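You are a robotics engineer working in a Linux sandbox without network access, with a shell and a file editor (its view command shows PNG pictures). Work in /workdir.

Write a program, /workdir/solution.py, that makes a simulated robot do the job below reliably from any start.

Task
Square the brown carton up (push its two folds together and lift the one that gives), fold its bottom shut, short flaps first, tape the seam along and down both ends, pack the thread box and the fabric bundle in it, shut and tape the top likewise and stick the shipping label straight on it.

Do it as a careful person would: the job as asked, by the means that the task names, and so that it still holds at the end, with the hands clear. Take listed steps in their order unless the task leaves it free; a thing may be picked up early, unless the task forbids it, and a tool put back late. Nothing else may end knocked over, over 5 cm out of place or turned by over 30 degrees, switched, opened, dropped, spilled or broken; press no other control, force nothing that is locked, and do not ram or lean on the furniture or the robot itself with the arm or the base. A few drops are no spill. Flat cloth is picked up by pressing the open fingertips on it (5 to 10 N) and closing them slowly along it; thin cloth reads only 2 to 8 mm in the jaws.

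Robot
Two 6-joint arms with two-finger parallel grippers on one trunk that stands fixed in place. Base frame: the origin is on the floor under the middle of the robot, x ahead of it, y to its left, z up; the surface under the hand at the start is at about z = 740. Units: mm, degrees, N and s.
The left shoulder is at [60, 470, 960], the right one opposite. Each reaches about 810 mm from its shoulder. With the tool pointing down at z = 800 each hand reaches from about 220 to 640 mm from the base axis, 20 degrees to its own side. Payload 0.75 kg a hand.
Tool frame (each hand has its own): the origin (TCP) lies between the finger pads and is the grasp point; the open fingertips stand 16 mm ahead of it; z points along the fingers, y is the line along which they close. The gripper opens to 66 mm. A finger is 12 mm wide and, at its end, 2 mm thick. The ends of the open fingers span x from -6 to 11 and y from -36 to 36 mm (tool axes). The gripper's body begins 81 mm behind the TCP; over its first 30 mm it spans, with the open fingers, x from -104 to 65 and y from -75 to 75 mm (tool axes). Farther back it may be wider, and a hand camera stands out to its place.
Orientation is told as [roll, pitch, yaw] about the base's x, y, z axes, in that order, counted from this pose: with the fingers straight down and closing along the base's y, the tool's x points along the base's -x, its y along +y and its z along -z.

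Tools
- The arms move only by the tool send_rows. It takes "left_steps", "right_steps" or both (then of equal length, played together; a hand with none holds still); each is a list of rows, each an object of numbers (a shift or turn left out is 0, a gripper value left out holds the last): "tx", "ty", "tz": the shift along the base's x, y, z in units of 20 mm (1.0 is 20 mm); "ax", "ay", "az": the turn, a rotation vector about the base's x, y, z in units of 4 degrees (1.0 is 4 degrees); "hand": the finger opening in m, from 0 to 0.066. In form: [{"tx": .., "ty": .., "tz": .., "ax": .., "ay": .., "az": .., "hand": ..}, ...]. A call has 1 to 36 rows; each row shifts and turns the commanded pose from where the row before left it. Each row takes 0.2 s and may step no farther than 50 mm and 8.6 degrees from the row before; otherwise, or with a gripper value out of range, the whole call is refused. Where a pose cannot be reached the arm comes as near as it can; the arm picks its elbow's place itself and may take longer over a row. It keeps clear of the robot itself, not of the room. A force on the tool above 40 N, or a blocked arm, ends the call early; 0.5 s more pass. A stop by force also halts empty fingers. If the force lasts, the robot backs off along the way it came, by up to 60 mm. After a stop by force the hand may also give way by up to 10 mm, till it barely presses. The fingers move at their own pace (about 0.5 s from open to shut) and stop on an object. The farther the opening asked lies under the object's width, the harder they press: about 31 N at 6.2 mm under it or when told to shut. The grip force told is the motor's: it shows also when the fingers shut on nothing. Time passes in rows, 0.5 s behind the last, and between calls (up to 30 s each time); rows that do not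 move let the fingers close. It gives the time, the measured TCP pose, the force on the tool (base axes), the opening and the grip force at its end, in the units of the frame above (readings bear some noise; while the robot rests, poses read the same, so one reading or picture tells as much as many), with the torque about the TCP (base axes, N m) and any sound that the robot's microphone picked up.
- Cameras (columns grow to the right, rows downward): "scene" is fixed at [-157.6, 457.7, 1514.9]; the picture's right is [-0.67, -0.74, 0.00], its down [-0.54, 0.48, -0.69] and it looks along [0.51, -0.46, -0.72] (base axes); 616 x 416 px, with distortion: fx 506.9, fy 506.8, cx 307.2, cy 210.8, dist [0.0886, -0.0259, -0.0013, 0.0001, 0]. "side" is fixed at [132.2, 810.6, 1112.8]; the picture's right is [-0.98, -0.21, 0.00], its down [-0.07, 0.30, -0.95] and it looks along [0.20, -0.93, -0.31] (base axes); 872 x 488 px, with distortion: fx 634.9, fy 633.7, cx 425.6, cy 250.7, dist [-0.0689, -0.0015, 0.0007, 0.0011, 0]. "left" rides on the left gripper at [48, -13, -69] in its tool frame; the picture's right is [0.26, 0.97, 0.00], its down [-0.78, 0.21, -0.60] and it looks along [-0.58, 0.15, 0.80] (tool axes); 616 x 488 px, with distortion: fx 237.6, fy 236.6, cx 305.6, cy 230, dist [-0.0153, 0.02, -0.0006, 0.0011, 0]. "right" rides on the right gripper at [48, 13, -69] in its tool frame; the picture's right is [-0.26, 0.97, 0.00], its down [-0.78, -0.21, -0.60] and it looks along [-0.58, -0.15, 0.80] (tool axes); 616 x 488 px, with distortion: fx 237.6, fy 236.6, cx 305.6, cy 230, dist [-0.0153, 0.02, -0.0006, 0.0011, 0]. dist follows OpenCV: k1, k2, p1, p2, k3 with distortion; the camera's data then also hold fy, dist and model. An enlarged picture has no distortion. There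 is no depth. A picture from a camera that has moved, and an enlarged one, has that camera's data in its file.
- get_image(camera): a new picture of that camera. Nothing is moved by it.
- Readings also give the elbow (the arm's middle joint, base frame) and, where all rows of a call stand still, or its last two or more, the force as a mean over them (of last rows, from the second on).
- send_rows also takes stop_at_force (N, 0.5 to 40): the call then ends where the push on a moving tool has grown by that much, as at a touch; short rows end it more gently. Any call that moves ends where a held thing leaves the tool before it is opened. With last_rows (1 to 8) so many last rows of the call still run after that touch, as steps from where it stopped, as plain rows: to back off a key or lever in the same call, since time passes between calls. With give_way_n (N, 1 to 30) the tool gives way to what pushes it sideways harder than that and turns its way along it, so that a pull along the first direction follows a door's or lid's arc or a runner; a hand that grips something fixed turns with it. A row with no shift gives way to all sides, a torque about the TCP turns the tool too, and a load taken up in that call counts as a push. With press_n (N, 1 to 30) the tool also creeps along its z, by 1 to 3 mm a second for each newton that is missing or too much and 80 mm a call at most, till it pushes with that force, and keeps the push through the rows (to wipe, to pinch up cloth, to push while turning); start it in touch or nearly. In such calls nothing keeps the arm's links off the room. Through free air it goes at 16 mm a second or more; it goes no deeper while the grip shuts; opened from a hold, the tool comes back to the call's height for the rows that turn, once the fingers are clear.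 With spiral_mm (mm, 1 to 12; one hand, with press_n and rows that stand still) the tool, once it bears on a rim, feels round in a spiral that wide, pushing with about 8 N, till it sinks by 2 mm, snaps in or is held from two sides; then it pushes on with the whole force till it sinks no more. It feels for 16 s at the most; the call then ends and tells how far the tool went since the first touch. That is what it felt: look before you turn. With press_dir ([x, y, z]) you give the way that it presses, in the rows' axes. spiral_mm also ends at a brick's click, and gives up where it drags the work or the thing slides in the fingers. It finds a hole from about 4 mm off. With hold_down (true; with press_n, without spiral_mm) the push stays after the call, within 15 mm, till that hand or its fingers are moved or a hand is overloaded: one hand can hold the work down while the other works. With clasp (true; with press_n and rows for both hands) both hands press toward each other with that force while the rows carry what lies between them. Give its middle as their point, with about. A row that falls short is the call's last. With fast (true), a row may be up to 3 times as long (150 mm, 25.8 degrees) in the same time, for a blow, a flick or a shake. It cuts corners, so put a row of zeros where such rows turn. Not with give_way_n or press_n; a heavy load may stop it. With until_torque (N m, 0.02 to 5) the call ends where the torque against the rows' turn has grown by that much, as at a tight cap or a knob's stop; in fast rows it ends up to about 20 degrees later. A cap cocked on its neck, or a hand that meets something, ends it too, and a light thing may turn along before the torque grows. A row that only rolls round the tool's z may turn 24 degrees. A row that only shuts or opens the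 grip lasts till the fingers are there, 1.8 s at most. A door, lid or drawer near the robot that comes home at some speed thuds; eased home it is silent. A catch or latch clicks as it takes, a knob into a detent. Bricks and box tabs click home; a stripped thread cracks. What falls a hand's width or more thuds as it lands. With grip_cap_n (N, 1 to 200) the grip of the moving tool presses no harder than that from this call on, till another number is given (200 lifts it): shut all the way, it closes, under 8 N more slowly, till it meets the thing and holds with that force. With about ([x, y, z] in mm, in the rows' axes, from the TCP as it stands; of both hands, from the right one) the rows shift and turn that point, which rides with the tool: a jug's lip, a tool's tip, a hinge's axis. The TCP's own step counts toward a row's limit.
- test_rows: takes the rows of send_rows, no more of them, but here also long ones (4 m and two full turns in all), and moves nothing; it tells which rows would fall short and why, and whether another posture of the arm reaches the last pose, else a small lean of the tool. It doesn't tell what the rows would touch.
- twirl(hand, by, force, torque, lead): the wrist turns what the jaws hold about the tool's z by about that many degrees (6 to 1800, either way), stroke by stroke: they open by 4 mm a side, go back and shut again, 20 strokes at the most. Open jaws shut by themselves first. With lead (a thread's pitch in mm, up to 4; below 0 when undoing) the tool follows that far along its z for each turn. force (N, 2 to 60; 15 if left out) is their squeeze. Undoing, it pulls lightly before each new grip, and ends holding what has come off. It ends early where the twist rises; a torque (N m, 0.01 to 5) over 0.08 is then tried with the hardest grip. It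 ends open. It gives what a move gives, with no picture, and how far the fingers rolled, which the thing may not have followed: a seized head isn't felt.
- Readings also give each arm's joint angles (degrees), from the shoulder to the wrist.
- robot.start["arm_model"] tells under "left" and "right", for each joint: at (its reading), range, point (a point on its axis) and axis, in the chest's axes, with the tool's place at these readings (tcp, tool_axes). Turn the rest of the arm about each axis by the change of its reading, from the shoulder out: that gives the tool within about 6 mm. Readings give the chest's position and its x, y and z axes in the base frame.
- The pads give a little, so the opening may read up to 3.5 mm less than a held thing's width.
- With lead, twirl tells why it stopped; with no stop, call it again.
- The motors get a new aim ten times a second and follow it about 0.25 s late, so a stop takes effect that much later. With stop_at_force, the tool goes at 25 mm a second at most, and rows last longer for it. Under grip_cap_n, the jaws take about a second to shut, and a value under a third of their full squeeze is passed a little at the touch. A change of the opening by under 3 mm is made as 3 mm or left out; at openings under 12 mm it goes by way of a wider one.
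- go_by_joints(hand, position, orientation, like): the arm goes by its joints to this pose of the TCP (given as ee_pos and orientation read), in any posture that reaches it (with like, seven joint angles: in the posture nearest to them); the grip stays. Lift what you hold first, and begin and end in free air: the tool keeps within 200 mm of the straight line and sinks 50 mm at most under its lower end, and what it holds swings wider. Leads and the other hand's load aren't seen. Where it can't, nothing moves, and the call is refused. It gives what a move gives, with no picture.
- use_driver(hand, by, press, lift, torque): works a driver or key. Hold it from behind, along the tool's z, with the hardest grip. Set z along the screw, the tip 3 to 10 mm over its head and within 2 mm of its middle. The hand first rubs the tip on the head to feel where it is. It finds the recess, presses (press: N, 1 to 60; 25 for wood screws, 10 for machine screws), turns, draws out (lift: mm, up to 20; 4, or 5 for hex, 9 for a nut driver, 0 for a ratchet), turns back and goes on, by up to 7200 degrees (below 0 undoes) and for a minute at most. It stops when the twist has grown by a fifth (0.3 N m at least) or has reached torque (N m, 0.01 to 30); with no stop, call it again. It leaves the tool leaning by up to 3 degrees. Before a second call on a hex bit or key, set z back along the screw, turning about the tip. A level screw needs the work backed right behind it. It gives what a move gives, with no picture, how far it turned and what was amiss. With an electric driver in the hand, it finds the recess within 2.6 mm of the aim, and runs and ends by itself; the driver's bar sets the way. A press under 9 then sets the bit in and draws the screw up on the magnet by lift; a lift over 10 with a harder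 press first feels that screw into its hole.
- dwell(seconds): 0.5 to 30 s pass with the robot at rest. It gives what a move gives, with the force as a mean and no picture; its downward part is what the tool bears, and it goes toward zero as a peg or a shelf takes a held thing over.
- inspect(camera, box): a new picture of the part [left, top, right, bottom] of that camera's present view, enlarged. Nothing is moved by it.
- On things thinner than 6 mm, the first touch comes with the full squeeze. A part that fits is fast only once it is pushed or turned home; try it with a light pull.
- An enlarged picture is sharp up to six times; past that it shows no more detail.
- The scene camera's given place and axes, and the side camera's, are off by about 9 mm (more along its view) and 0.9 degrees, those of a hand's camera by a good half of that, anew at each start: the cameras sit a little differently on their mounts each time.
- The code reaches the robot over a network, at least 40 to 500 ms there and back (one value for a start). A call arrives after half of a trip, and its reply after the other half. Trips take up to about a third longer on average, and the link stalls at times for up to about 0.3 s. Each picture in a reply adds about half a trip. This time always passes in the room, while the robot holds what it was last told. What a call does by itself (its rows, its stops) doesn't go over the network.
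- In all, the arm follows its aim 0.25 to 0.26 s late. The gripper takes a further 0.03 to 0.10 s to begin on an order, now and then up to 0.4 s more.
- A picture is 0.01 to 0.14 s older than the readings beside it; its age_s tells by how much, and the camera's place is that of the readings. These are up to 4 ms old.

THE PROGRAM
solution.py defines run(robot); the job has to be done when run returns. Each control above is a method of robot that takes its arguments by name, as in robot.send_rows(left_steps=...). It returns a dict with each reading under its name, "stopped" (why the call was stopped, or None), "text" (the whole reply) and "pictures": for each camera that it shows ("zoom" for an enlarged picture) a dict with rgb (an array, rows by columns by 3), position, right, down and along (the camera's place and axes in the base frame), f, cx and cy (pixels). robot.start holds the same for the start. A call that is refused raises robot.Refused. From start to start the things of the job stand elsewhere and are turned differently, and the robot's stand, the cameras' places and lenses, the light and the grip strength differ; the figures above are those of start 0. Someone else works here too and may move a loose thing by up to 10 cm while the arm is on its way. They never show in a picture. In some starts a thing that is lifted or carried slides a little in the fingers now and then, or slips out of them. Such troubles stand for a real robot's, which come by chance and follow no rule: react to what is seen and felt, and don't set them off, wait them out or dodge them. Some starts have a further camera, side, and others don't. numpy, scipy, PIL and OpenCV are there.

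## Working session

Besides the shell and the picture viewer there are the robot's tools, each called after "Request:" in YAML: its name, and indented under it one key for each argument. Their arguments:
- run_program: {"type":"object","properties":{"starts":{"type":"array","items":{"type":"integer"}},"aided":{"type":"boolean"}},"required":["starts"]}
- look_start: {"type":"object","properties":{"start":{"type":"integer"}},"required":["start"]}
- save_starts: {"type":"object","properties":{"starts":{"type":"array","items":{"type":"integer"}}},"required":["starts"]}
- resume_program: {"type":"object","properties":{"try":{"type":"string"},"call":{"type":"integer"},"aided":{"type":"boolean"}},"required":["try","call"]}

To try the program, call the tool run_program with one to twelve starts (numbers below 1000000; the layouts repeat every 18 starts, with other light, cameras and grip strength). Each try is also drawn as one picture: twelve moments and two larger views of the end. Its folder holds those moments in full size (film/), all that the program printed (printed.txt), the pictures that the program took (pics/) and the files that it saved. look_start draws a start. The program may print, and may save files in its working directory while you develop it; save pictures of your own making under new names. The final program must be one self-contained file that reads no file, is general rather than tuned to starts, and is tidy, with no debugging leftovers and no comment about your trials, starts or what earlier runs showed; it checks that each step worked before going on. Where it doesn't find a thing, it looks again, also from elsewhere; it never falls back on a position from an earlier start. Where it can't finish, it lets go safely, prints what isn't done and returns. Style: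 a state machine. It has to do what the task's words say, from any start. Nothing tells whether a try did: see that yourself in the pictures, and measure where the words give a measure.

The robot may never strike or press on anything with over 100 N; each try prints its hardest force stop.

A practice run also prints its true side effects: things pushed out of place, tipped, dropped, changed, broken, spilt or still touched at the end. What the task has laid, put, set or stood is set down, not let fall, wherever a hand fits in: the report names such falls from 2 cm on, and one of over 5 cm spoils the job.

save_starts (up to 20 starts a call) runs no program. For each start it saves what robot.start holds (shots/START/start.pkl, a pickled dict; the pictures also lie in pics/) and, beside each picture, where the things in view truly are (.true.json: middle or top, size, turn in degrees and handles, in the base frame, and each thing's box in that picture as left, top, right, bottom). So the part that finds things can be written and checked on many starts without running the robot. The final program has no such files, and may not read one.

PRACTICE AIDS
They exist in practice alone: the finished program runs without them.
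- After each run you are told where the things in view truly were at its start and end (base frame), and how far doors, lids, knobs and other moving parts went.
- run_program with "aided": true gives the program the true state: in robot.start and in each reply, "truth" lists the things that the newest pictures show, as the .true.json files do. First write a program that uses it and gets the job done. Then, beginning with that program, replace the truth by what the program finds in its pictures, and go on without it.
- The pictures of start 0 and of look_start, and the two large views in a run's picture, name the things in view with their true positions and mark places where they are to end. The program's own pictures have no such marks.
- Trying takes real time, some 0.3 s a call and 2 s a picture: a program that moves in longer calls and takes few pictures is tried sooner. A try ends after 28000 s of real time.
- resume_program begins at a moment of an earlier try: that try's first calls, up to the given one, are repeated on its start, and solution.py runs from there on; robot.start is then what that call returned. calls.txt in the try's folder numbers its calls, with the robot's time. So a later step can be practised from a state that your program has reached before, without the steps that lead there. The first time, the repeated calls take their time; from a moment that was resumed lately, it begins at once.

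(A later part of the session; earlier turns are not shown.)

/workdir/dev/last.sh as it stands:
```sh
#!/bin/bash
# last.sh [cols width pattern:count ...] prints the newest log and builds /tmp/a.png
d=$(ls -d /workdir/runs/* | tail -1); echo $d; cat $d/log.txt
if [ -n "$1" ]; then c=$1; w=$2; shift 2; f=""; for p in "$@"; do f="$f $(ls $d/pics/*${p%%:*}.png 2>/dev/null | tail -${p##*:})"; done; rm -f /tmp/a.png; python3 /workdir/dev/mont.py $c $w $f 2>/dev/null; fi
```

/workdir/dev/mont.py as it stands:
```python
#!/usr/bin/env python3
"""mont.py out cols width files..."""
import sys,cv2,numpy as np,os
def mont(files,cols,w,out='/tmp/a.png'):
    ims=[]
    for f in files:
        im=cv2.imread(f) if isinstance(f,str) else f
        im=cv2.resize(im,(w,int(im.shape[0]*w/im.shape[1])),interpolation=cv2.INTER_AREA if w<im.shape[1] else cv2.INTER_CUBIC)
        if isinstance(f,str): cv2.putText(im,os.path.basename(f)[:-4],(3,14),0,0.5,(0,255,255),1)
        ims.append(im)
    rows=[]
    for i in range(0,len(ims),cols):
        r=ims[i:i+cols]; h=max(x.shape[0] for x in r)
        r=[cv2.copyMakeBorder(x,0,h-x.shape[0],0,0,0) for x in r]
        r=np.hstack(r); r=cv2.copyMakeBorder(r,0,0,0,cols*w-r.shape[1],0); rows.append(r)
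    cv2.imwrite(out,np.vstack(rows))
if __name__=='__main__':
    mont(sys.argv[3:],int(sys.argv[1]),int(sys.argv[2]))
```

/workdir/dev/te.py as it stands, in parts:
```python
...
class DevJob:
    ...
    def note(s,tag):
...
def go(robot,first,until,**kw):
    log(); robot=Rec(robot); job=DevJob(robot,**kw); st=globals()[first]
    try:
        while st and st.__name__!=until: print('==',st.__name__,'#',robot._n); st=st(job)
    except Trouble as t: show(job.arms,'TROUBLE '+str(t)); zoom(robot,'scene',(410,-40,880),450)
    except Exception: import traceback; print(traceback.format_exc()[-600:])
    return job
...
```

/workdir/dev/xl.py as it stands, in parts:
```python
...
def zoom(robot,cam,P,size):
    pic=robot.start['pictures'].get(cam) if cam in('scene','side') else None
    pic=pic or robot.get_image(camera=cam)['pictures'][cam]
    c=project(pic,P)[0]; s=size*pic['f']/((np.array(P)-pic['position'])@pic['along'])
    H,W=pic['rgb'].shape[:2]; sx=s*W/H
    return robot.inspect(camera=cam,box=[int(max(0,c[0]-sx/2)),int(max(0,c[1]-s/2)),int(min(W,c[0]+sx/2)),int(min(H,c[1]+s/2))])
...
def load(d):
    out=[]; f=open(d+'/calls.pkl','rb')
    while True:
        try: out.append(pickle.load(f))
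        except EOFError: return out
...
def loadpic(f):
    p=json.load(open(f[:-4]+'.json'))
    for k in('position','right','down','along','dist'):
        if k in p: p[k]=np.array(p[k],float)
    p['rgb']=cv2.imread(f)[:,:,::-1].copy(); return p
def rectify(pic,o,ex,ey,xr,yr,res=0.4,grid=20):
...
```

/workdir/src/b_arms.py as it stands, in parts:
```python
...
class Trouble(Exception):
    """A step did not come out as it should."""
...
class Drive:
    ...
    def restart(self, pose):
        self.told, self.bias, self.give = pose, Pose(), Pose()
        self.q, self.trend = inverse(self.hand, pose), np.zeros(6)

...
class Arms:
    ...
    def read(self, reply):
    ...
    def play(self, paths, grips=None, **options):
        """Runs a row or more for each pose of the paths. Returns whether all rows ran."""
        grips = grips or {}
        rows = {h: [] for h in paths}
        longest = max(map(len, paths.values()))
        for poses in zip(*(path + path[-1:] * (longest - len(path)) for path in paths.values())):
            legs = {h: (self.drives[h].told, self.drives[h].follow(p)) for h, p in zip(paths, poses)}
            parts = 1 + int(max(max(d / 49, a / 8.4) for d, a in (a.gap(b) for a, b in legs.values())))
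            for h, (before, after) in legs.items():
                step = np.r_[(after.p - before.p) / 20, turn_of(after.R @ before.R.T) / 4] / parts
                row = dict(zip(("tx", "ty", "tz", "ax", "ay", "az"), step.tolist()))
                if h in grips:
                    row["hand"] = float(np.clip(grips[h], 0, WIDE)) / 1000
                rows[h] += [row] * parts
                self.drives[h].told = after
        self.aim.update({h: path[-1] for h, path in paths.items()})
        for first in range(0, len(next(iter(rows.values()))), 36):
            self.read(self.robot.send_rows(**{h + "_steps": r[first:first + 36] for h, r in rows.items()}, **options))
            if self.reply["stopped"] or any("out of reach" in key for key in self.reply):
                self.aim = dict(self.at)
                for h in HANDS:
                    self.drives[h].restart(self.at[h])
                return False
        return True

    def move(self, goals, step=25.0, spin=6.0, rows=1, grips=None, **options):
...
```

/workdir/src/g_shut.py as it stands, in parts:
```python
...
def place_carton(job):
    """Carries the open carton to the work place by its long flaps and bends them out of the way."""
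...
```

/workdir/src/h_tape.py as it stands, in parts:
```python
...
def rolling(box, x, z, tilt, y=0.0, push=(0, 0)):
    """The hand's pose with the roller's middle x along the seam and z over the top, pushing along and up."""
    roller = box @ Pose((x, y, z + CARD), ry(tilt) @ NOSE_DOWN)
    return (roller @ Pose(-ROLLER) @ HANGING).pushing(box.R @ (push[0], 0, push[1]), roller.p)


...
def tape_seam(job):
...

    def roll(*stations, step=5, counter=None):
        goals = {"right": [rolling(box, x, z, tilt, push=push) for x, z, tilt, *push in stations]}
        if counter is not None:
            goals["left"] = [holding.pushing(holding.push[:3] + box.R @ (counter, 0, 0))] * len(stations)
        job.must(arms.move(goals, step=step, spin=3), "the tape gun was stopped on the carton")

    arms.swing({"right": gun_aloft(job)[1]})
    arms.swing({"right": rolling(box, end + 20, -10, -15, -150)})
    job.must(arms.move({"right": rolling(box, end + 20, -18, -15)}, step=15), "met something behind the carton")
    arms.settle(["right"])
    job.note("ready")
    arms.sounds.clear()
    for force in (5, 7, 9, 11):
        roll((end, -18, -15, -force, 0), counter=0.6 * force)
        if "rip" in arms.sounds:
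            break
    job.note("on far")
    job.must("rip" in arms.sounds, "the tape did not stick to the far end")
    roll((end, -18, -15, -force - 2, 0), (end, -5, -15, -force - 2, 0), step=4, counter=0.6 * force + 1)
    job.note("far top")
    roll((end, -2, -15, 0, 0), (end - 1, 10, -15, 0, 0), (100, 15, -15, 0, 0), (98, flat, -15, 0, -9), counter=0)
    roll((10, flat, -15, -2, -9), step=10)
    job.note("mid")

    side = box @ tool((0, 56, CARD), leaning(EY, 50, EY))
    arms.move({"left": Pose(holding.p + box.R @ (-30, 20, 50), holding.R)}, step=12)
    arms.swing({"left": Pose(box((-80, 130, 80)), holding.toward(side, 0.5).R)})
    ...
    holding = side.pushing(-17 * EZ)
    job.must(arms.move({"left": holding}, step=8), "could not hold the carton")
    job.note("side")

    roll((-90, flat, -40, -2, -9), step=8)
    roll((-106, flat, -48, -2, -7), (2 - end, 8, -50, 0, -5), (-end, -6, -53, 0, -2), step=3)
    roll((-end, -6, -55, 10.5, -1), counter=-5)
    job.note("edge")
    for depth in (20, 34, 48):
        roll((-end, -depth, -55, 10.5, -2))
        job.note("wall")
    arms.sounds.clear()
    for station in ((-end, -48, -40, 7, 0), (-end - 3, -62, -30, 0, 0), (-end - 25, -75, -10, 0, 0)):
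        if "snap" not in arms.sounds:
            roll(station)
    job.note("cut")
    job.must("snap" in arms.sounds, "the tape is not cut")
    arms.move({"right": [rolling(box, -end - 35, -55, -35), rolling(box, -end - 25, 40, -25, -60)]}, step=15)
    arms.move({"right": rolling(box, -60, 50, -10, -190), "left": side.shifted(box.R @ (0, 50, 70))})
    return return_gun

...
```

Request:
resume_program:
  try: "055_start0"
  call: 180
  aided: true

```text
start 0: the program ran to its end; ended at 414 s after 81 calls; force stops 0; side effects: thread box was let fall 3 cm into its place; picture: runs/056_start0/film.png
truly, at the start (base frame, mm): brown carton middle [345.0, 10.0, 742.0], turned -90.0 degrees; thread box middle [261.0, 295.0, 762.0], turned -78.0 degrees; brown carton inside top [300.0, 10.0, 818.0], turned -90.0 degrees; fabric bundle middle [465.0, -490.0, 759.0], turned 2.0 degrees; shipping label middle [485.0, 275.0, 815.0], turned -90.0 degrees; label feeder middle [511.0, 275.0, 777.0], turned -90.0 degrees; brown carton back wall middle [345.0, -140.0, 751.0], turned to 178.0 degrees (shut 90.0, open 0.0); brown carton back bottom flap middle [256.0, -140.0, 751.0], turned to 0.0 degrees (shut 90.0, open 0.0); brown carton back top flap middle [434.0, -140.0, 751.0], turned to 0.0 degrees (shut 90.0, open 0.0); brown carton left top flap middle [430.0, 40.0, 748.0], turned to 0.0 degrees (shut 90.0, open 0.0); brown carton front bottom flap middle [256.0, 10.0, 742.0], turned to 0.0 degrees (shut 90.0, open 0.0); brown carton left wall middle [345.0, 40.0, 748.0], turned to 2.0 degrees (shut 90.0, open 0.0); brown carton front top flap middle [434.0, 10.0, 742.0], turned to 0.0 degrees (shut 90.0, open 0.0); brown carton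 left bottom flap middle [260.0, 40.0, 748.0], turned to 0.0 degrees (shut 90.0, open 0.0); red tape gun middle [374.0, -366.0, 769.0], turned 10.0 degrees; leaflet middle [704.0, -65.0, 873.0], turned -90.0 degrees
truly, at the end (base frame, mm): brown carton middle [380.0, -103.0, 792.0], turned 154.0 degrees; thread box middle [260.0, 298.0, 762.0], turned -80.0 degrees; brown carton inside top [414.0, -35.0, 748.0], turned 154.0 degrees; fabric bundle middle [428.0, 6.0, 766.0], turned -27.0 degrees; shipping label middle [485.0, 275.0, 815.0], turned -90.0 degrees; brown carton front top flap middle [371.0, -122.0, 875.0], turned to -32.5 degrees (shut 90.0, open 0.0); brown carton back top flap middle [448.0, 49.0, 879.0], turned to -21.3 degrees (shut 90.0, open 0.0); brown carton right top flap middle [315.0, 14.0, 877.0], turned to 0.0 degrees (shut 90.0, open 0.0); brown carton left top flap middle [507.0, -81.0, 877.0], turned to 0.0 degrees (shut 90.0, open 0.0); brown carton back wall middle [442.0, 37.0, 792.0], turned to 92.6 degrees (shut 90.0, open 0.0); brown carton right wall middle [315.0, 14.0, 792.0], turned to 87.4 degrees (shut 90.0, open 0.0); brown carton left wall middle [507.0, -81.0, 792.0], turned to 87.4 degrees (shut 90.0, open 0.0); brown carton front bottom flap middle [397.0, -69.0, 742.0], turned to 90.1 degrees (shut 90.0, open 0.0); brown carton back bottom flap middle [425.0, 3.0, 742.0], turned to 90.0 degrees (shut 90.0, open 0.0); brown carton right bottom flap middle [350.0, -1.0, 745.0], turned to 89.8 degrees (shut 90.0, open 0.0); brown carton left bottom flap middle [472.0, -65.0, 745.0], turned to 89.8 degrees (shut 90.0, open 0.0)
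truly, parts that move: brown carton back wall turns from 90 (shut) to 0 (open) degrees: 178 at the start, 92.5 to 178 on the way, 92.6 at the end; brown carton back bottom flap turns from 90 (shut) to 0 (open) degrees: 0 at the start, 0 to 90.3 on the way, 90 at the end; brown carton back top flap turns from 90 (shut) to 0 (open) degrees: 0 at the start, -46.4 to 4.7 on the way, -21.3 at the end; brown carton left top flap turns from 90 (shut) to 0 (open) degrees: 0 at the start, 0 to 0 on the way, 0 at the end; brown carton front bottom flap turns from 90 (shut) to 0 (open) degrees: 0 at the start, 0 to 90.3 on the way, 90.1 at the end; brown carton left wall turns from 90 (shut) to 0 (open) degrees: 2 at the start, 2 to 87.5 on the way, 87.4 at the end; brown carton front top flap turns from 90 (shut) to 0 (open) degrees: 0 at the start, -70.6 to 2.5 on the way, -32.5 at the end; brown carton left bottom flap turns from 90 (shut) to 0 (open) degrees: 0 at the start, 0 to 90 on the way, 89.8 at the end
```

```bash
cd /workdir; dev/last.sh 3 480 zoom:6 | grep -v "^     gun"
```

```text
/workdir/runs/056_start0
aim restored 0.6
== turn_over # 0
   T carton 419 -37 916 yaw -25 tilt 0 far=90 left=90 near=90 right=90 wall 88
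beside#6 | l tip 431 83 871 lead -2 0 -1 F -8 4 6 g56 | r tip 332 -122 869 lead 0 1 1 F -6 -4 8 g56
clasped#7 | l tip 420 55 871 lead -5 -3 -1 F 4 13 4 g56 | r tip 348 -91 869 lead -1 1 1 F -8 -16 6 g56
tipped#8 | l tip 460 52 888 lead -2 -4 0 F -2 14 4 g56 | r tip 451 -111 888 lead -1 2 1 F -12 -17 6 g56
== stand_on_bottom # 9
   T lying 452 -28 848 -100 5 0
before#15 | l tip 312 71 878 lead 1 0 -1 F 0 -1 5 g66 | r tip 304 -111 876 lead 0 0 1 F 1 4 4 g66
pinched#17 | l tip 366 64 855 lead 1 2 0 F 4 -10 -2 g3 | r tip 358 -109 854 lead 0 -1 0 F 2 10 -1 g3
stood#18 | l tip 432 54 885 lead 2 2 -3 F 20 -19 1 g2 | r tip 411 -118 883 lead -2 0 -1 F 5 3 6 g3
   T  416 -32 842 yaw -10 tilt 0 far=0 left=-15 near=0 right=-14 wall 88
  !! 23 ['left hand ourow 3 (row 3: the arm is stretched; short by 18.0 mm and 0.0 degrees)']
== place_carton # 23
   T carton 416 -30 842 yaw -11 tilt 0 far=0 left=-3 near=0 right=-1 wall 88
above#29 | l tip 404 51 946 lead 1 1 0 F -6 10 -1 g66 | r tip 421 -108 945 lead 1 1 -1 F -10 -9 -2 g66
pinched#31 | l tip 407 56 885 lead -1 2 0 F 5 -11 0 g2 | r tip 418 -117 885 lead 2 -2 -3 F 9 10 0 g2
carried#32 | l tip 423 47 883 lead -1 0 -1 F 0 -1 6 g2 | r tip 390 -123 884 lead 1 -4 -5 F 4 7 8 g2
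bent#34 | l tip 436 70 871 lead -3 0 -6 F 0 1 9 g3 | r tip 381 -151 856 lead -1 -1 -6 F 2 0 9 g2
   T  412 -34 842 yaw -25 tilt 0 far=0 left=-46 near=0 right=-71 wall 87
== pack # 40
   T carton 411 -36 842 yaw -26 tilt 0 far=0 left=-21 near=0 right=-32 wall 87
gripped#49 | l tip 261 294 762 lead 0 1 1 F 2 0 11 g51 | r tip 315 -185 1045 lead 2 1 2 F 4 4 -1 g66
  !! 50 ['stopped in row 5 (left hand): the held thing left the tool; the commanded pose is now the ']
over#54 | l tip 410 -30 972 lead 0 0 -5 F -1 1 -7 g0 | r tip 315 -186 1045 lead 0 0 0 F 0 0 1 g66
in#56 | l tip 394 -68 788 lead -1 2 -4 F 2 -1 4 g0 | r tip 315 -186 1045 lead 0 0 0 F 1 0 -1 g66
let go#57 | l tip 392 -67 784 lead 1 1 0 F 2 -4 4 g62 | r tip 315 -186 1045 lead 0 0 0 F 0 0 0 g66
   T  411 -36 842 yaw -26 tilt 0 far=0 left=-21 near=0 right=-32 wall 87
== pack # 61
   T carton 411 -36 842 yaw -26 tilt 0 far=0 left=-21 near=0 right=-32 wall 87
gripped#71 | l tip 318 115 1047 lead -1 -2 0 F 5 -6 1 g66 | r tip 465 -489 756 lead 0 -1 1 F -1 0 6 g53
over#72 | l tip 318 115 1048 lead -1 -3 -1 F 4 -4 0 g66 | r tip 407 -35 963 lead 0 -2 -2 F 12 18 3 g53
in#74 | l tip 318 116 1049 lead -1 -3 -1 F 3 -4 -2 g66 | r tip 425 3 779 lead 0 -3 -1 F 2 0 3 g53
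let go#75 | l tip 318 116 1049 lead -1 -3 -1 F 3 -4 -1 g66 | r tip 424 3 778 lead 1 -3 0 F -2 -2 2 g64
   T  411 -33 842 yaw -26 tilt 0 far=0 left=-21 near=0 right=-32 wall 87
== pack # 79
```

View /tmp/a.png

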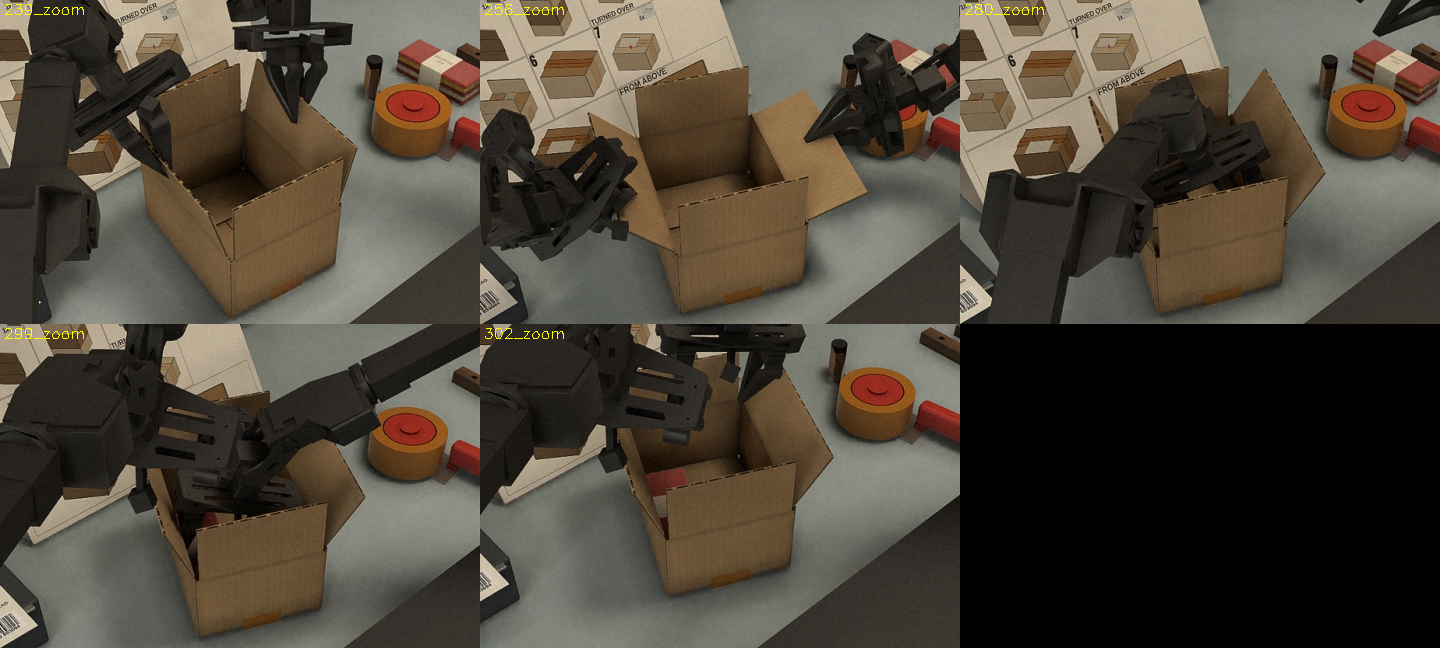

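```bash
cd /workdir
python3 - <<'E'
import sys; sys.path.insert(0,'dev')
from xl import *
p=loadpic('runs/056_start0/pics/239_zoom.png'); a=np.radians(-10); ex=np.array([np.cos(a),np.sin(a),0]); ey=np.array([np.sin(a),-np.cos(a),0])
im=rectify(p,np.array([416,-32,740])-108.5*ex,ey,np.array([0,0,1.]),(-100,100),(-20,130),0.3)
q=loadpic('runs/055_start0/pics/218_right.png'); a=np.radians(-25); ex=np.array([np.cos(a),np.sin(a),0]); ey=np.array([np.sin(a),-np.cos(a),0])
im2=rectify(q,np.array([419,-36,920])+108.5*ex,-ey,np.array([0,0,1.]),(-100,100),(-130,20),0.3)
cv2.imwrite('/tmp/a.png',np.hstack([im,im2]))
C=load('runs/056_start0'); print(C[49][2]['text'][:900]); print(C[50][2]['stopped'])
E
```

```text
t: 364.3
left_ee_pos: [260.4, 297.5, 777.6]
left_orientation: [0.0, -12.4, -77.9]
left_ft_force: [2.4, 0.3, 11.1]
left_mean force: [2.12, 0.56, 9.88]
left_ft_torque: [0.18, 0.58, -0.17]
left_grip_width: 50.6
left_grasp_force: 30.6
left_joint angles: [34.4, 9.4, 0.0, 146.2, 29.2, 17.4, -71.0]
left_elbow: [149.1, 409.0, 1246.1]
right_ee_pos: [309.3, -194.0, 1057.4]
right_orientation: [0.2, -40.1, 57.2]
right_ft_force: [4.2, 4.5, -0.9]
right_mean force: [5.41, 4.31, 0.1]
right_ft_torque: [0.15, -0.02, -0.07]
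right_grip_width: 66.0
right_grasp_force: 0.1
right_joint angles: [42.9, -20.6, 0.0, 120.5, 14.1, 41.8, -21.6]
right_elbow: [24.1, -504.0, 1262.0]
left joints allow a turn about the tool's z of: [100.0, -240.0]
chest position: [-0.2, -0.2, 960.0]
chest axes: [[1.0, 0.0, 0.0001], [0.0, 1.0, 0.0001], [-0.0001, -0.0001, 1.0]]
stopped in row 5 (left hand): the held thing left the tool; the commanded pose is now the measured one
```

View /tmp/a.png

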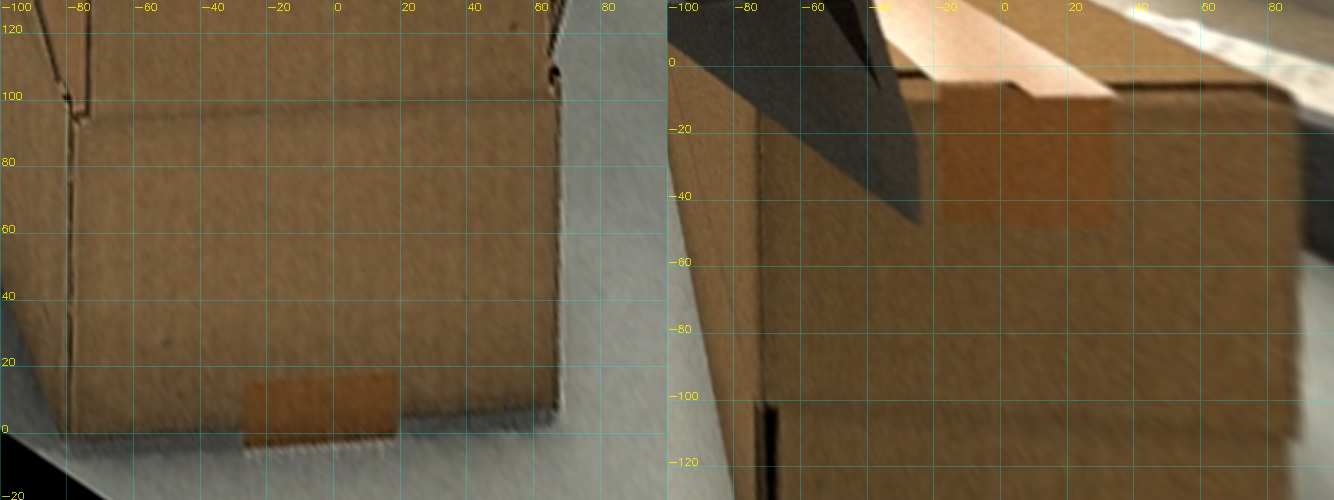

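```bash
cd /workdir; python3 - <<'E'
p='/workdir/src/b_arms.py'; s=open(p).read()
s=s.replace('''                    self.drives[h].restart(self.at[h])
''','''                    self.drives[h].restart(self.at[h])
                if "left the tool" in (self.reply["stopped"] or ""):
                    raise Trouble("a thing slipped out of the fingers")
''')
open(p,'w').write(s)
p='/workdir/src/h_tape.py'; s=open(p).read()
s=s.replace("rolling(box, end + 20, -18, -15)}","rolling(box, end + 18, -34, -11)}").replace("rolling(box, end + 20, -10, -15, -150)","rolling(box, end + 20, -10, -11, -150)")
s=s.replace("for force in (5, 7, 9, 11):\n        roll((end, -18, -15, -force, 0)","for force in (8, 10, 12):\n        roll((end, -33, -11, -force, 0)")
s=s.replace("roll((end, -18, -15, -force - 2, 0), (end, -5, -15, -force - 2, 0), step=4, counter=0.6 * force + 1)","roll((end, -6, -15, -force - 1, 0), step=4)")
s=s.replace("for depth in (20, 34, 48):\n        roll((-end, -depth, -55, 10.5, -2))\n        job.note(\"wall\")","roll((-end, -44, -55, 10.5, -2), step=4)\n    job.note(\"wall\")").replace("(-end, -48, -40, 7, 0)","(-end, -44, -40, 7, 0)")
open(p,'w').write(s)
E
cat > solution.py <<'E'
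exec(open('/workdir/dev/ex.py').read())
def run(robot):
    j=go(robot,'pack','take_label',look=('let go','deep','down','B55','B75','A90','left out','held','far top','wall','laid'),shots=('let go','deep','B75','held','wall'),packed=['fabric bundle'],end='top')
    zoom(robot,'scene',(400,-40,800),400)
    zoom(robot,'side',(470,275,800),170); zoom(robot,'scene',(470,275,800),220); zoom(robot,'scene',(680,-65,860),380)
E
tail -3 runs/056_start0/calls.txt
```

```text
259 414.1 s send_rows
260 414.1 s get_image
261 414.3 s inspect
```

Request:
resume_program:
  try: "056_start0"
  call: 259
  aided: true

```text
start 0: the program ran to its end; ended at 424 s after 20 calls; force stops 1, the hardest at 40 N; side effects: mo thread is still touched; thread box was let fall 3 cm into its place; picture: runs/057_start0/film.png
truly, at the start (base frame, mm): brown carton middle [345.0, 10.0, 742.0], turned -90.0 degrees; thread box middle [261.0, 295.0, 762.0], turned -78.0 degrees; brown carton inside top [300.0, 10.0, 818.0], turned -90.0 degrees; fabric bundle middle [465.0, -490.0, 759.0], turned 2.0 degrees; shipping label middle [485.0, 275.0, 815.0], turned -90.0 degrees; label feeder middle [511.0, 275.0, 777.0], turned -90.0 degrees; brown carton back wall middle [345.0, -140.0, 751.0], turned to 178.0 degrees (shut 90.0, open 0.0); brown carton back bottom flap middle [256.0, -140.0, 751.0], turned to 0.0 degrees (shut 90.0, open 0.0); brown carton back top flap middle [434.0, -140.0, 751.0], turned to 0.0 degrees (shut 90.0, open 0.0); brown carton left top flap middle [430.0, 40.0, 748.0], turned to 0.0 degrees (shut 90.0, open 0.0); brown carton front bottom flap middle [256.0, 10.0, 742.0], turned to 0.0 degrees (shut 90.0, open 0.0); brown carton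 left wall middle [345.0, 40.0, 748.0], turned to 2.0 degrees (shut 90.0, open 0.0); brown carton front top flap middle [434.0, 10.0, 742.0], turned to 0.0 degrees (shut 90.0, open 0.0); brown carton left bottom flap middle [260.0, 40.0, 748.0], turned to 0.0 degrees (shut 90.0, open 0.0); red tape gun middle [374.0, -366.0, 769.0], turned 10.0 degrees; leaflet middle [704.0, -65.0, 873.0], turned -90.0 degrees
truly, at the end (base frame, mm): brown carton middle [375.0, -131.0, 792.0], turned 159.0 degrees; thread box middle [388.0, -98.0, 769.0], turned -23.0 degrees; brown carton inside top [402.0, -59.0, 748.0], turned 159.0 degrees; fabric bundle middle [452.0, -126.0, 855.0], turned -23.0 degrees; shipping label middle [485.0, 275.0, 815.0], turned -90.0 degrees; brown carton front bottom flap middle [389.0, -95.0, 742.0], turned to 90.0 degrees (shut 90.0, open 0.0); brown carton back bottom flap middle [410.0, -21.0, 742.0], turned to 90.0 degrees (shut 90.0, open 0.0); brown carton left bottom flap middle [463.0, -84.0, 745.0], turned to 89.7 degrees (shut 90.0, open 0.0); brown carton back wall middle [423.0, 15.0, 792.0], turned to 92.6 degrees (shut 90.0, open 0.0); brown carton right bottom flap middle [336.0, -32.0, 745.0], turned to 89.7 degrees (shut 90.0, open 0.0); brown carton left wall middle [499.0, -96.0, 792.0], turned to 87.4 degrees (shut 90.0, open 0.0); brown carton front top flap middle [368.0, -150.0, 875.0], turned to -32.5 degrees (shut 90.0, open 0.0); brown carton right wall middle [299.0, -20.0, 792.0], turned to 87.4 degrees (shut 90.0, open 0.0); brown carton left top flap middle [500.0, -96.0, 877.0], turned to -1.2 degrees (shut 90.0, open 0.0); brown carton back top flap middle [428.0, 28.0, 879.0], turned to -21.3 degrees (shut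 90.0, open 0.0); brown carton right top flap middle [299.0, -20.0, 877.0], turned to 0.0 degrees (shut 90.0, open 0.0)
truly, parts that move: brown carton back wall turns from 90 (shut) to 0 (open) degrees: 178 at the start, 92.5 to 178 on the way, 92.6 at the end; brown carton back bottom flap turns from 90 (shut) to 0 (open) degrees: 0 at the start, 0 to 90.3 on the way, 90 at the end; brown carton back top flap turns from 90 (shut) to 0 (open) degrees: 0 at the start, -46.4 to 2 on the way, -21.3 at the end; brown carton left top flap turns from 90 (shut) to 0 (open) degrees: 0 at the start, -1.9 to 0 on the way, -1.2 at the end; brown carton front bottom flap turns from 90 (shut) to 0 (open) degrees: 0 at the start, 0 to 90.2 on the way, 90 at the end; brown carton left wall turns from 90 (shut) to 0 (open) degrees: 2 at the start, 2 to 87.5 on the way, 87.4 at the end; brown carton front top flap turns from 90 (shut) to 0 (open) degrees: 0 at the start, -70.6 to 0.5 on the way, -32.5 at the end; brown carton left bottom flap turns from 90 (shut) to 0 (open) degrees: 0 at the start, 0 to 90 on the way, 89.7 at the end
```

```bash
cd /workdir; dev/last.sh 3 480 zoom:9 | grep -v "^     gun"
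```

```text
/workdir/runs/057_start0
aim restored None
== pack # 0
   T carton 410 -36 842 yaw -26 tilt 0 far=-2 left=-21 near=0 right=-32 wall 87
gripped#10 | l tip 403 -79 790 lead -6 9 -27 F -8 18 18 g0 | r tip 317 -184 1052 lead -1 0 -5 F 1 2 -5 g64
TROUBLE missed the thread box#10 | l tip 403 -79 790 lead -6 9 -27 F -8 18 18 g0 | r tip 317 -184 1052 lead -1 0 -5 F 1 2 -5 g64
```

View /tmp/a.png

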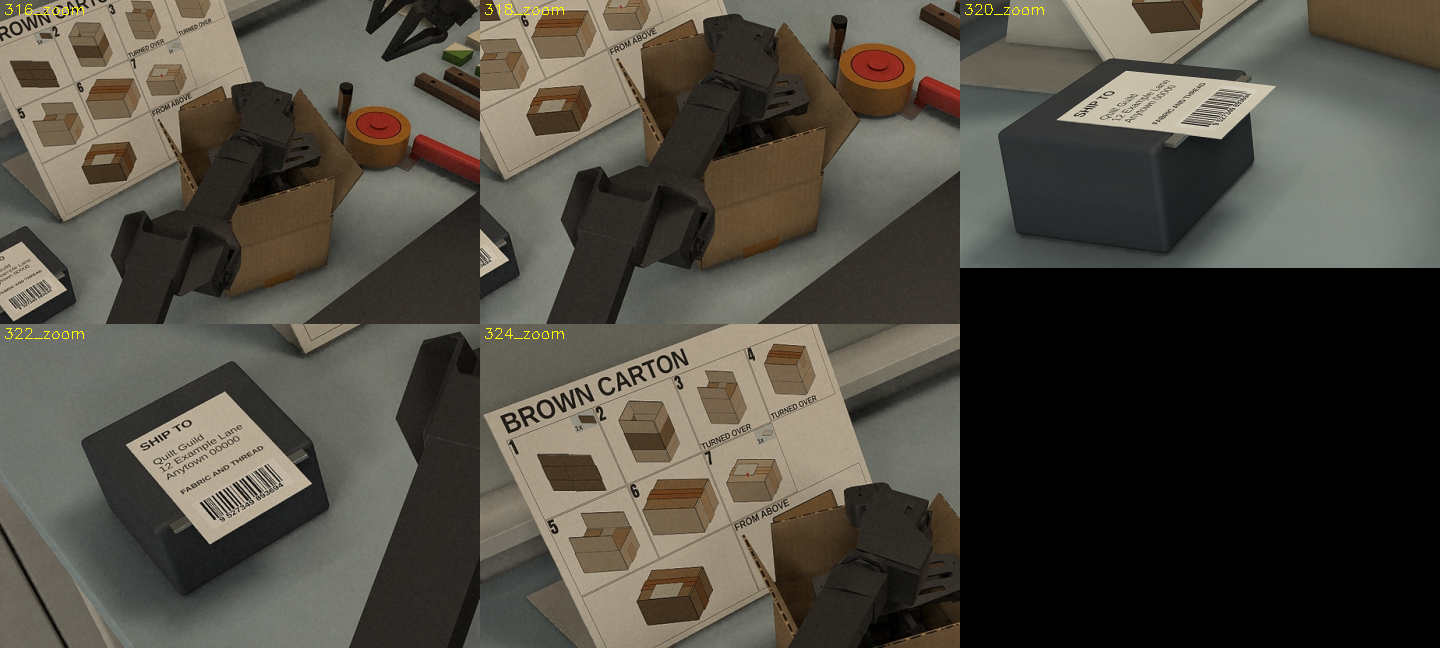

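```bash
cd /workdir
sed -i "s/packed=\['fabric bundle'\],//; /zoom(robot,'side'/d" solution.py; cat solution.py
```

```text
exec(open('/workdir/dev/ex.py').read())
def run(robot):
    j=go(robot,'pack','take_label',look=('let go','deep','down','B55','B75','A90','left out','held','far top','wall','laid'),shots=('let go','deep','B75','held','wall'),end='top')
    zoom(robot,'scene',(400,-40,800),400)
```

Request:
resume_program:
  try: "056_start0"
  call: 220
  aided: true

```text
start 0: the program ran to its end; ended at 519 s after 103 calls; force stops 1, the hardest at 40 N; side effects: none; picture: runs/058_start0/film.png
truly, at the start (base frame, mm): brown carton middle [345.0, 10.0, 742.0], turned -90.0 degrees; thread box middle [261.0, 295.0, 762.0], turned -78.0 degrees; brown carton inside top [300.0, 10.0, 818.0], turned -90.0 degrees; fabric bundle middle [465.0, -490.0, 759.0], turned 2.0 degrees; shipping label middle [485.0, 275.0, 815.0], turned -90.0 degrees; label feeder middle [511.0, 275.0, 777.0], turned -90.0 degrees; brown carton back wall middle [345.0, -140.0, 751.0], turned to 178.0 degrees (shut 90.0, open 0.0); brown carton back bottom flap middle [256.0, -140.0, 751.0], turned to 0.0 degrees (shut 90.0, open 0.0); brown carton back top flap middle [434.0, -140.0, 751.0], turned to 0.0 degrees (shut 90.0, open 0.0); brown carton left top flap middle [430.0, 40.0, 748.0], turned to 0.0 degrees (shut 90.0, open 0.0); brown carton front bottom flap middle [256.0, 10.0, 742.0], turned to 0.0 degrees (shut 90.0, open 0.0); brown carton left wall middle [345.0, 40.0, 748.0], turned to 2.0 degrees (shut 90.0, open 0.0); brown carton front top flap middle [434.0, 10.0, 742.0], turned to 0.0 degrees (shut 90.0, open 0.0); brown carton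 left bottom flap middle [260.0, 40.0, 748.0], turned to 0.0 degrees (shut 90.0, open 0.0); red tape gun middle [374.0, -366.0, 769.0], turned 10.0 degrees; leaflet middle [704.0, -65.0, 873.0], turned -90.0 degrees
truly, at the end (base frame, mm): brown carton middle [398.0, -94.0, 792.0], turned 155.0 degrees; thread box middle [406.0, -65.0, 769.0], turned -24.0 degrees; fabric bundle middle [445.0, 16.0, 766.0], turned -26.0 degrees; shipping label middle [485.0, 275.0, 815.0], turned -90.0 degrees; brown carton back top flap middle [448.0, 26.0, 873.0], turned to 38.4 degrees (shut 90.0, open 0.0); brown carton left top flap middle [490.0, -54.0, 840.0], turned to 88.1 degrees (shut 90.0, open 0.0); brown carton front top flap middle [407.0, -76.0, 876.0], turned to 31.6 degrees (shut 90.0, open 0.0); brown carton left wall middle [525.0, -69.0, 792.0], turned to 87.7 degrees (shut 90.0, open 0.0); brown carton right top flap middle [367.0, 7.0, 840.0], turned to 88.3 degrees (shut 90.0, open 0.0); brown carton back wall middle [458.0, 47.0, 792.0], turned to 92.3 degrees (shut 90.0, open 0.0); brown carton left bottom flap middle [490.0, -54.0, 745.0], turned to 89.7 degrees (shut 90.0, open 0.0); leaflet middle [704.0, -65.0, 873.0], turned -90.0 degrees; brown carton back bottom flap middle [442.0, 13.0, 742.0], turned to 90.0 degrees (shut 90.0, open 0.0); brown carton front bottom flap middle [415.0, -60.0, 742.0], turned to 90.0 degrees (shut 90.0, open 0.0); brown carton right wall middle [332.0, 22.0, 792.0], turned to 87.7 degrees (shut 90.0, open 0.0); brown carton right bottom flap middle [367.0, 7.0, 745.0], turned to 89.7 degrees (shut 90.0, open 0.0)
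truly, parts that move: brown carton back wall turns from 90 (shut) to 0 (open) degrees: 178 at the start, 92.3 to 178 on the way, 92.3 at the end; brown carton back bottom flap turns from 90 (shut) to 0 (open) degrees: 0 at the start, 0 to 90.3 on the way, 90 at the end; brown carton back top flap turns from 90 (shut) to 0 (open) degrees: 0 at the start, -47.4 to 68.5 on the way, 38.4 at the end; brown carton left top flap turns from 90 (shut) to 0 (open) degrees: 0 at the start, 0 to 120.2 on the way, 88.1 at the end; brown carton front bottom flap turns from 90 (shut) to 0 (open) degrees: 0 at the start, 0 to 90.2 on the way, 90 at the end; brown carton left wall turns from 90 (shut) to 0 (open) degrees: 2 at the start, 2 to 87.7 on the way, 87.7 at the end; brown carton front top flap turns from 90 (shut) to 0 (open) degrees: 0 at the start, -70.7 to 62.7 on the way, 31.6 at the end; brown carton left bottom flap turns from 90 (shut) to 0 (open) degrees: 0 at the start, 0 to 90 on the way, 89.7 at the end
```

```bash
cd /workdir; dev/last.sh 3 480 zoom:9 | grep -v "^     gun"
```

```text
/workdir/runs/058_start0
aim restored 0.9
== pack # 0
   T carton 412 -36 842 yaw -27 tilt 0 far=0 left=-21 near=0 right=-32 wall 87
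gripped#9 | l tip 260 295 762 lead 1 0 1 F -1 1 8 g51 | r tip 316 -186 1046 lead 2 1 2 F 6 4 1 g66
over#10 | l tip 411 -32 967 lead 0 0 0 F 5 -5 3 g51 | r tip 316 -186 1045 lead 2 2 2 F 5 3 0 g66
in#12 | l tip 393 -68 786 lead 1 1 -2 F 1 -1 3 g51 | r tip 316 -187 1045 lead 2 2 2 F 3 3 -1 g66
let go#13 | l tip 392 -69 783 lead 2 1 1 F 2 -4 4 g62 | r tip 316 -187 1046 lead 2 2 2 F 4 3 0 g66
   T  412 -37 842 yaw -27 tilt 0 far=0 left=-21 near=0 right=-32 wall 87
== pack # 17
   T carton 412 -37 842 yaw -27 tilt 0 far=0 left=-21 near=0 right=-32 wall 87
gripped#26 | l tip 317 112 1048 lead 1 -1 0 F 3 -6 -1 g66 | r tip 465 -490 756 lead 0 0 1 F 2 0 5 g53
over#27 | l tip 317 112 1048 lead 1 -1 -1 F 4 -5 -1 g66 | r tip 407 -37 960 lead 1 -1 1 F 14 20 3 g53
in#29 | l tip 317 113 1049 lead 1 -2 -1 F 3 -5 -1 g66 | r tip 426 -1 779 lead 1 -1 -1 F 2 2 2 g53
let go#30 | l tip 317 113 1049 lead 1 -2 -1 F 3 -5 -2 g66 | r tip 426 -1 778 lead 0 -1 1 F -2 -6 3 g64
   T  412 -36 842 yaw -27 tilt 0 far=0 left=-21 near=0 right=-32 wall 87
== pack # 34
== fold_short_flaps # 34
   T carton 412 -36 842 yaw -27 tilt 0 far=0 left=-21 near=0 right=-32 wall 87
above#40 | l tip 312 65 942 lead 0 -1 -1 F 1 -1 4 g0 | r tip 529 -105 942 lead 0 1 0 F -17 -11 -3 g0
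deep#43 | l tip 367 -10 813 lead -2 2 -6 F 2 -3 7 g0 | r tip 477 -29 814 lead -2 -3 -5 F -9 -8 5 g0
   T  412 -37 842 yaw -27 tilt 0 far=120 left=-21 near=119 right=-32 wall 87
== fold_long_flaps # 48
   T carton 412 -37 842 yaw -27 tilt 0 far=69 left=-21 near=68 right=-32 wall 87
above#56 | l tip 343 101 883 lead 0 0 1 F -2 8 5 g66 | r tip 418 -25 882 lead 0 0 0 F -8 -10 0 g66
down#58 | l tip 388 77 884 lead 0 2 0 F -4 3 4 g2 | r tip 417 -24 817 lead 1 -1 2 F 2 2 3 g64
   T  412 -38 842 yaw -27 tilt 0 far=108 left=-21 near=110 right=-32 wall 87
B55#60 | l tip 364 31 869 lead 0 1 -4 F -2 12 8 g2 | r tip 417 -24 816 lead 1 -1 2 F 1 1 3 g65
   T  412 -38 842 yaw -27 tilt 0 far=109 left=53 near=111 right=-32 wall 88
B75#63 | l tip 361 25 862 lead 1 4 -4 F 1 -12 -5 g2 | r tip 406 -150 948 lead -1 0 -1 F 1 2 6 g66
   T  410 -41 842 yaw -28 tilt 0 far=87 left=63 near=89 right=-32 wall 88
A90#68 | l tip 369 37 860 lead -7 -7 -2 F 5 -2 -6 g3 | r tip 458 -54 866 lead -5 -2 -23 F -16 -21 18 g66
   T  425 -22 842 yaw -21 tilt 0 far=89 left=65 near=89 right=58 wall 88
left out#71 | l tip 318 52 870 lead 0 0 2 F 2 -11 -8 g14 | r tip 461 -51 863 lead -7 -5 -29 F 2 3 28 g65
   T  428 -18 842 yaw -22 tilt 0 far=89 left=67 near=89 right=62 wall 88
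  !! 75 ['stopped in row 2 (left hand): the force on the tool passed its limit at 40 N (the readings']
held#75 | l tip 370 -15 867 lead 0 0 0 F 1 -4 1 g66 | r tip 459 -55 866 lead 0 0 0 F -12 -14 1 g66
   T  426 -21 842 yaw -21 tilt 0 far=89 left=68 near=89 right=58 wall 88
== take_gun # 78
gripped#85 | l tip 369 -18 874 lead 1 2 -7 F -1 -2 2 g66 | r tip 329 -391 747 lead 0 0 0 F 0 0 7 g22
up#87 | l tip 369 -18 874 lead 1 2 -7 F -1 -2 3 g66 | r tip 329 -390 975 lead 1 -1 2 F 1 0 -11 g22
== tape_seam # 87
   T carton 428 -24 842 yaw -25 tilt 0 far=88 left=65 near=89 right=44 wall 88
ready#96 | l tip 335 126 1048 lead 0 -1 0 F 6 -6 1 g66 | r tip 562 -62 996 lead -1 2 3 F 17 11 2 g66
on far#99 | l tip 340 126 1051 lead -5 -2 -3 F 3 -6 1 g66 | r tip 514 -26 994 lead 30 -26 6 F 12 10 -1 g66
TROUBLE the tape did not stick to the far end#99 | l tip 340 126 1051 lead -5 -2 -3 F 3 -6 1 g66 | r tip 514 -26 994 lead 30 -26 6 F 12 10 -1 g66
```

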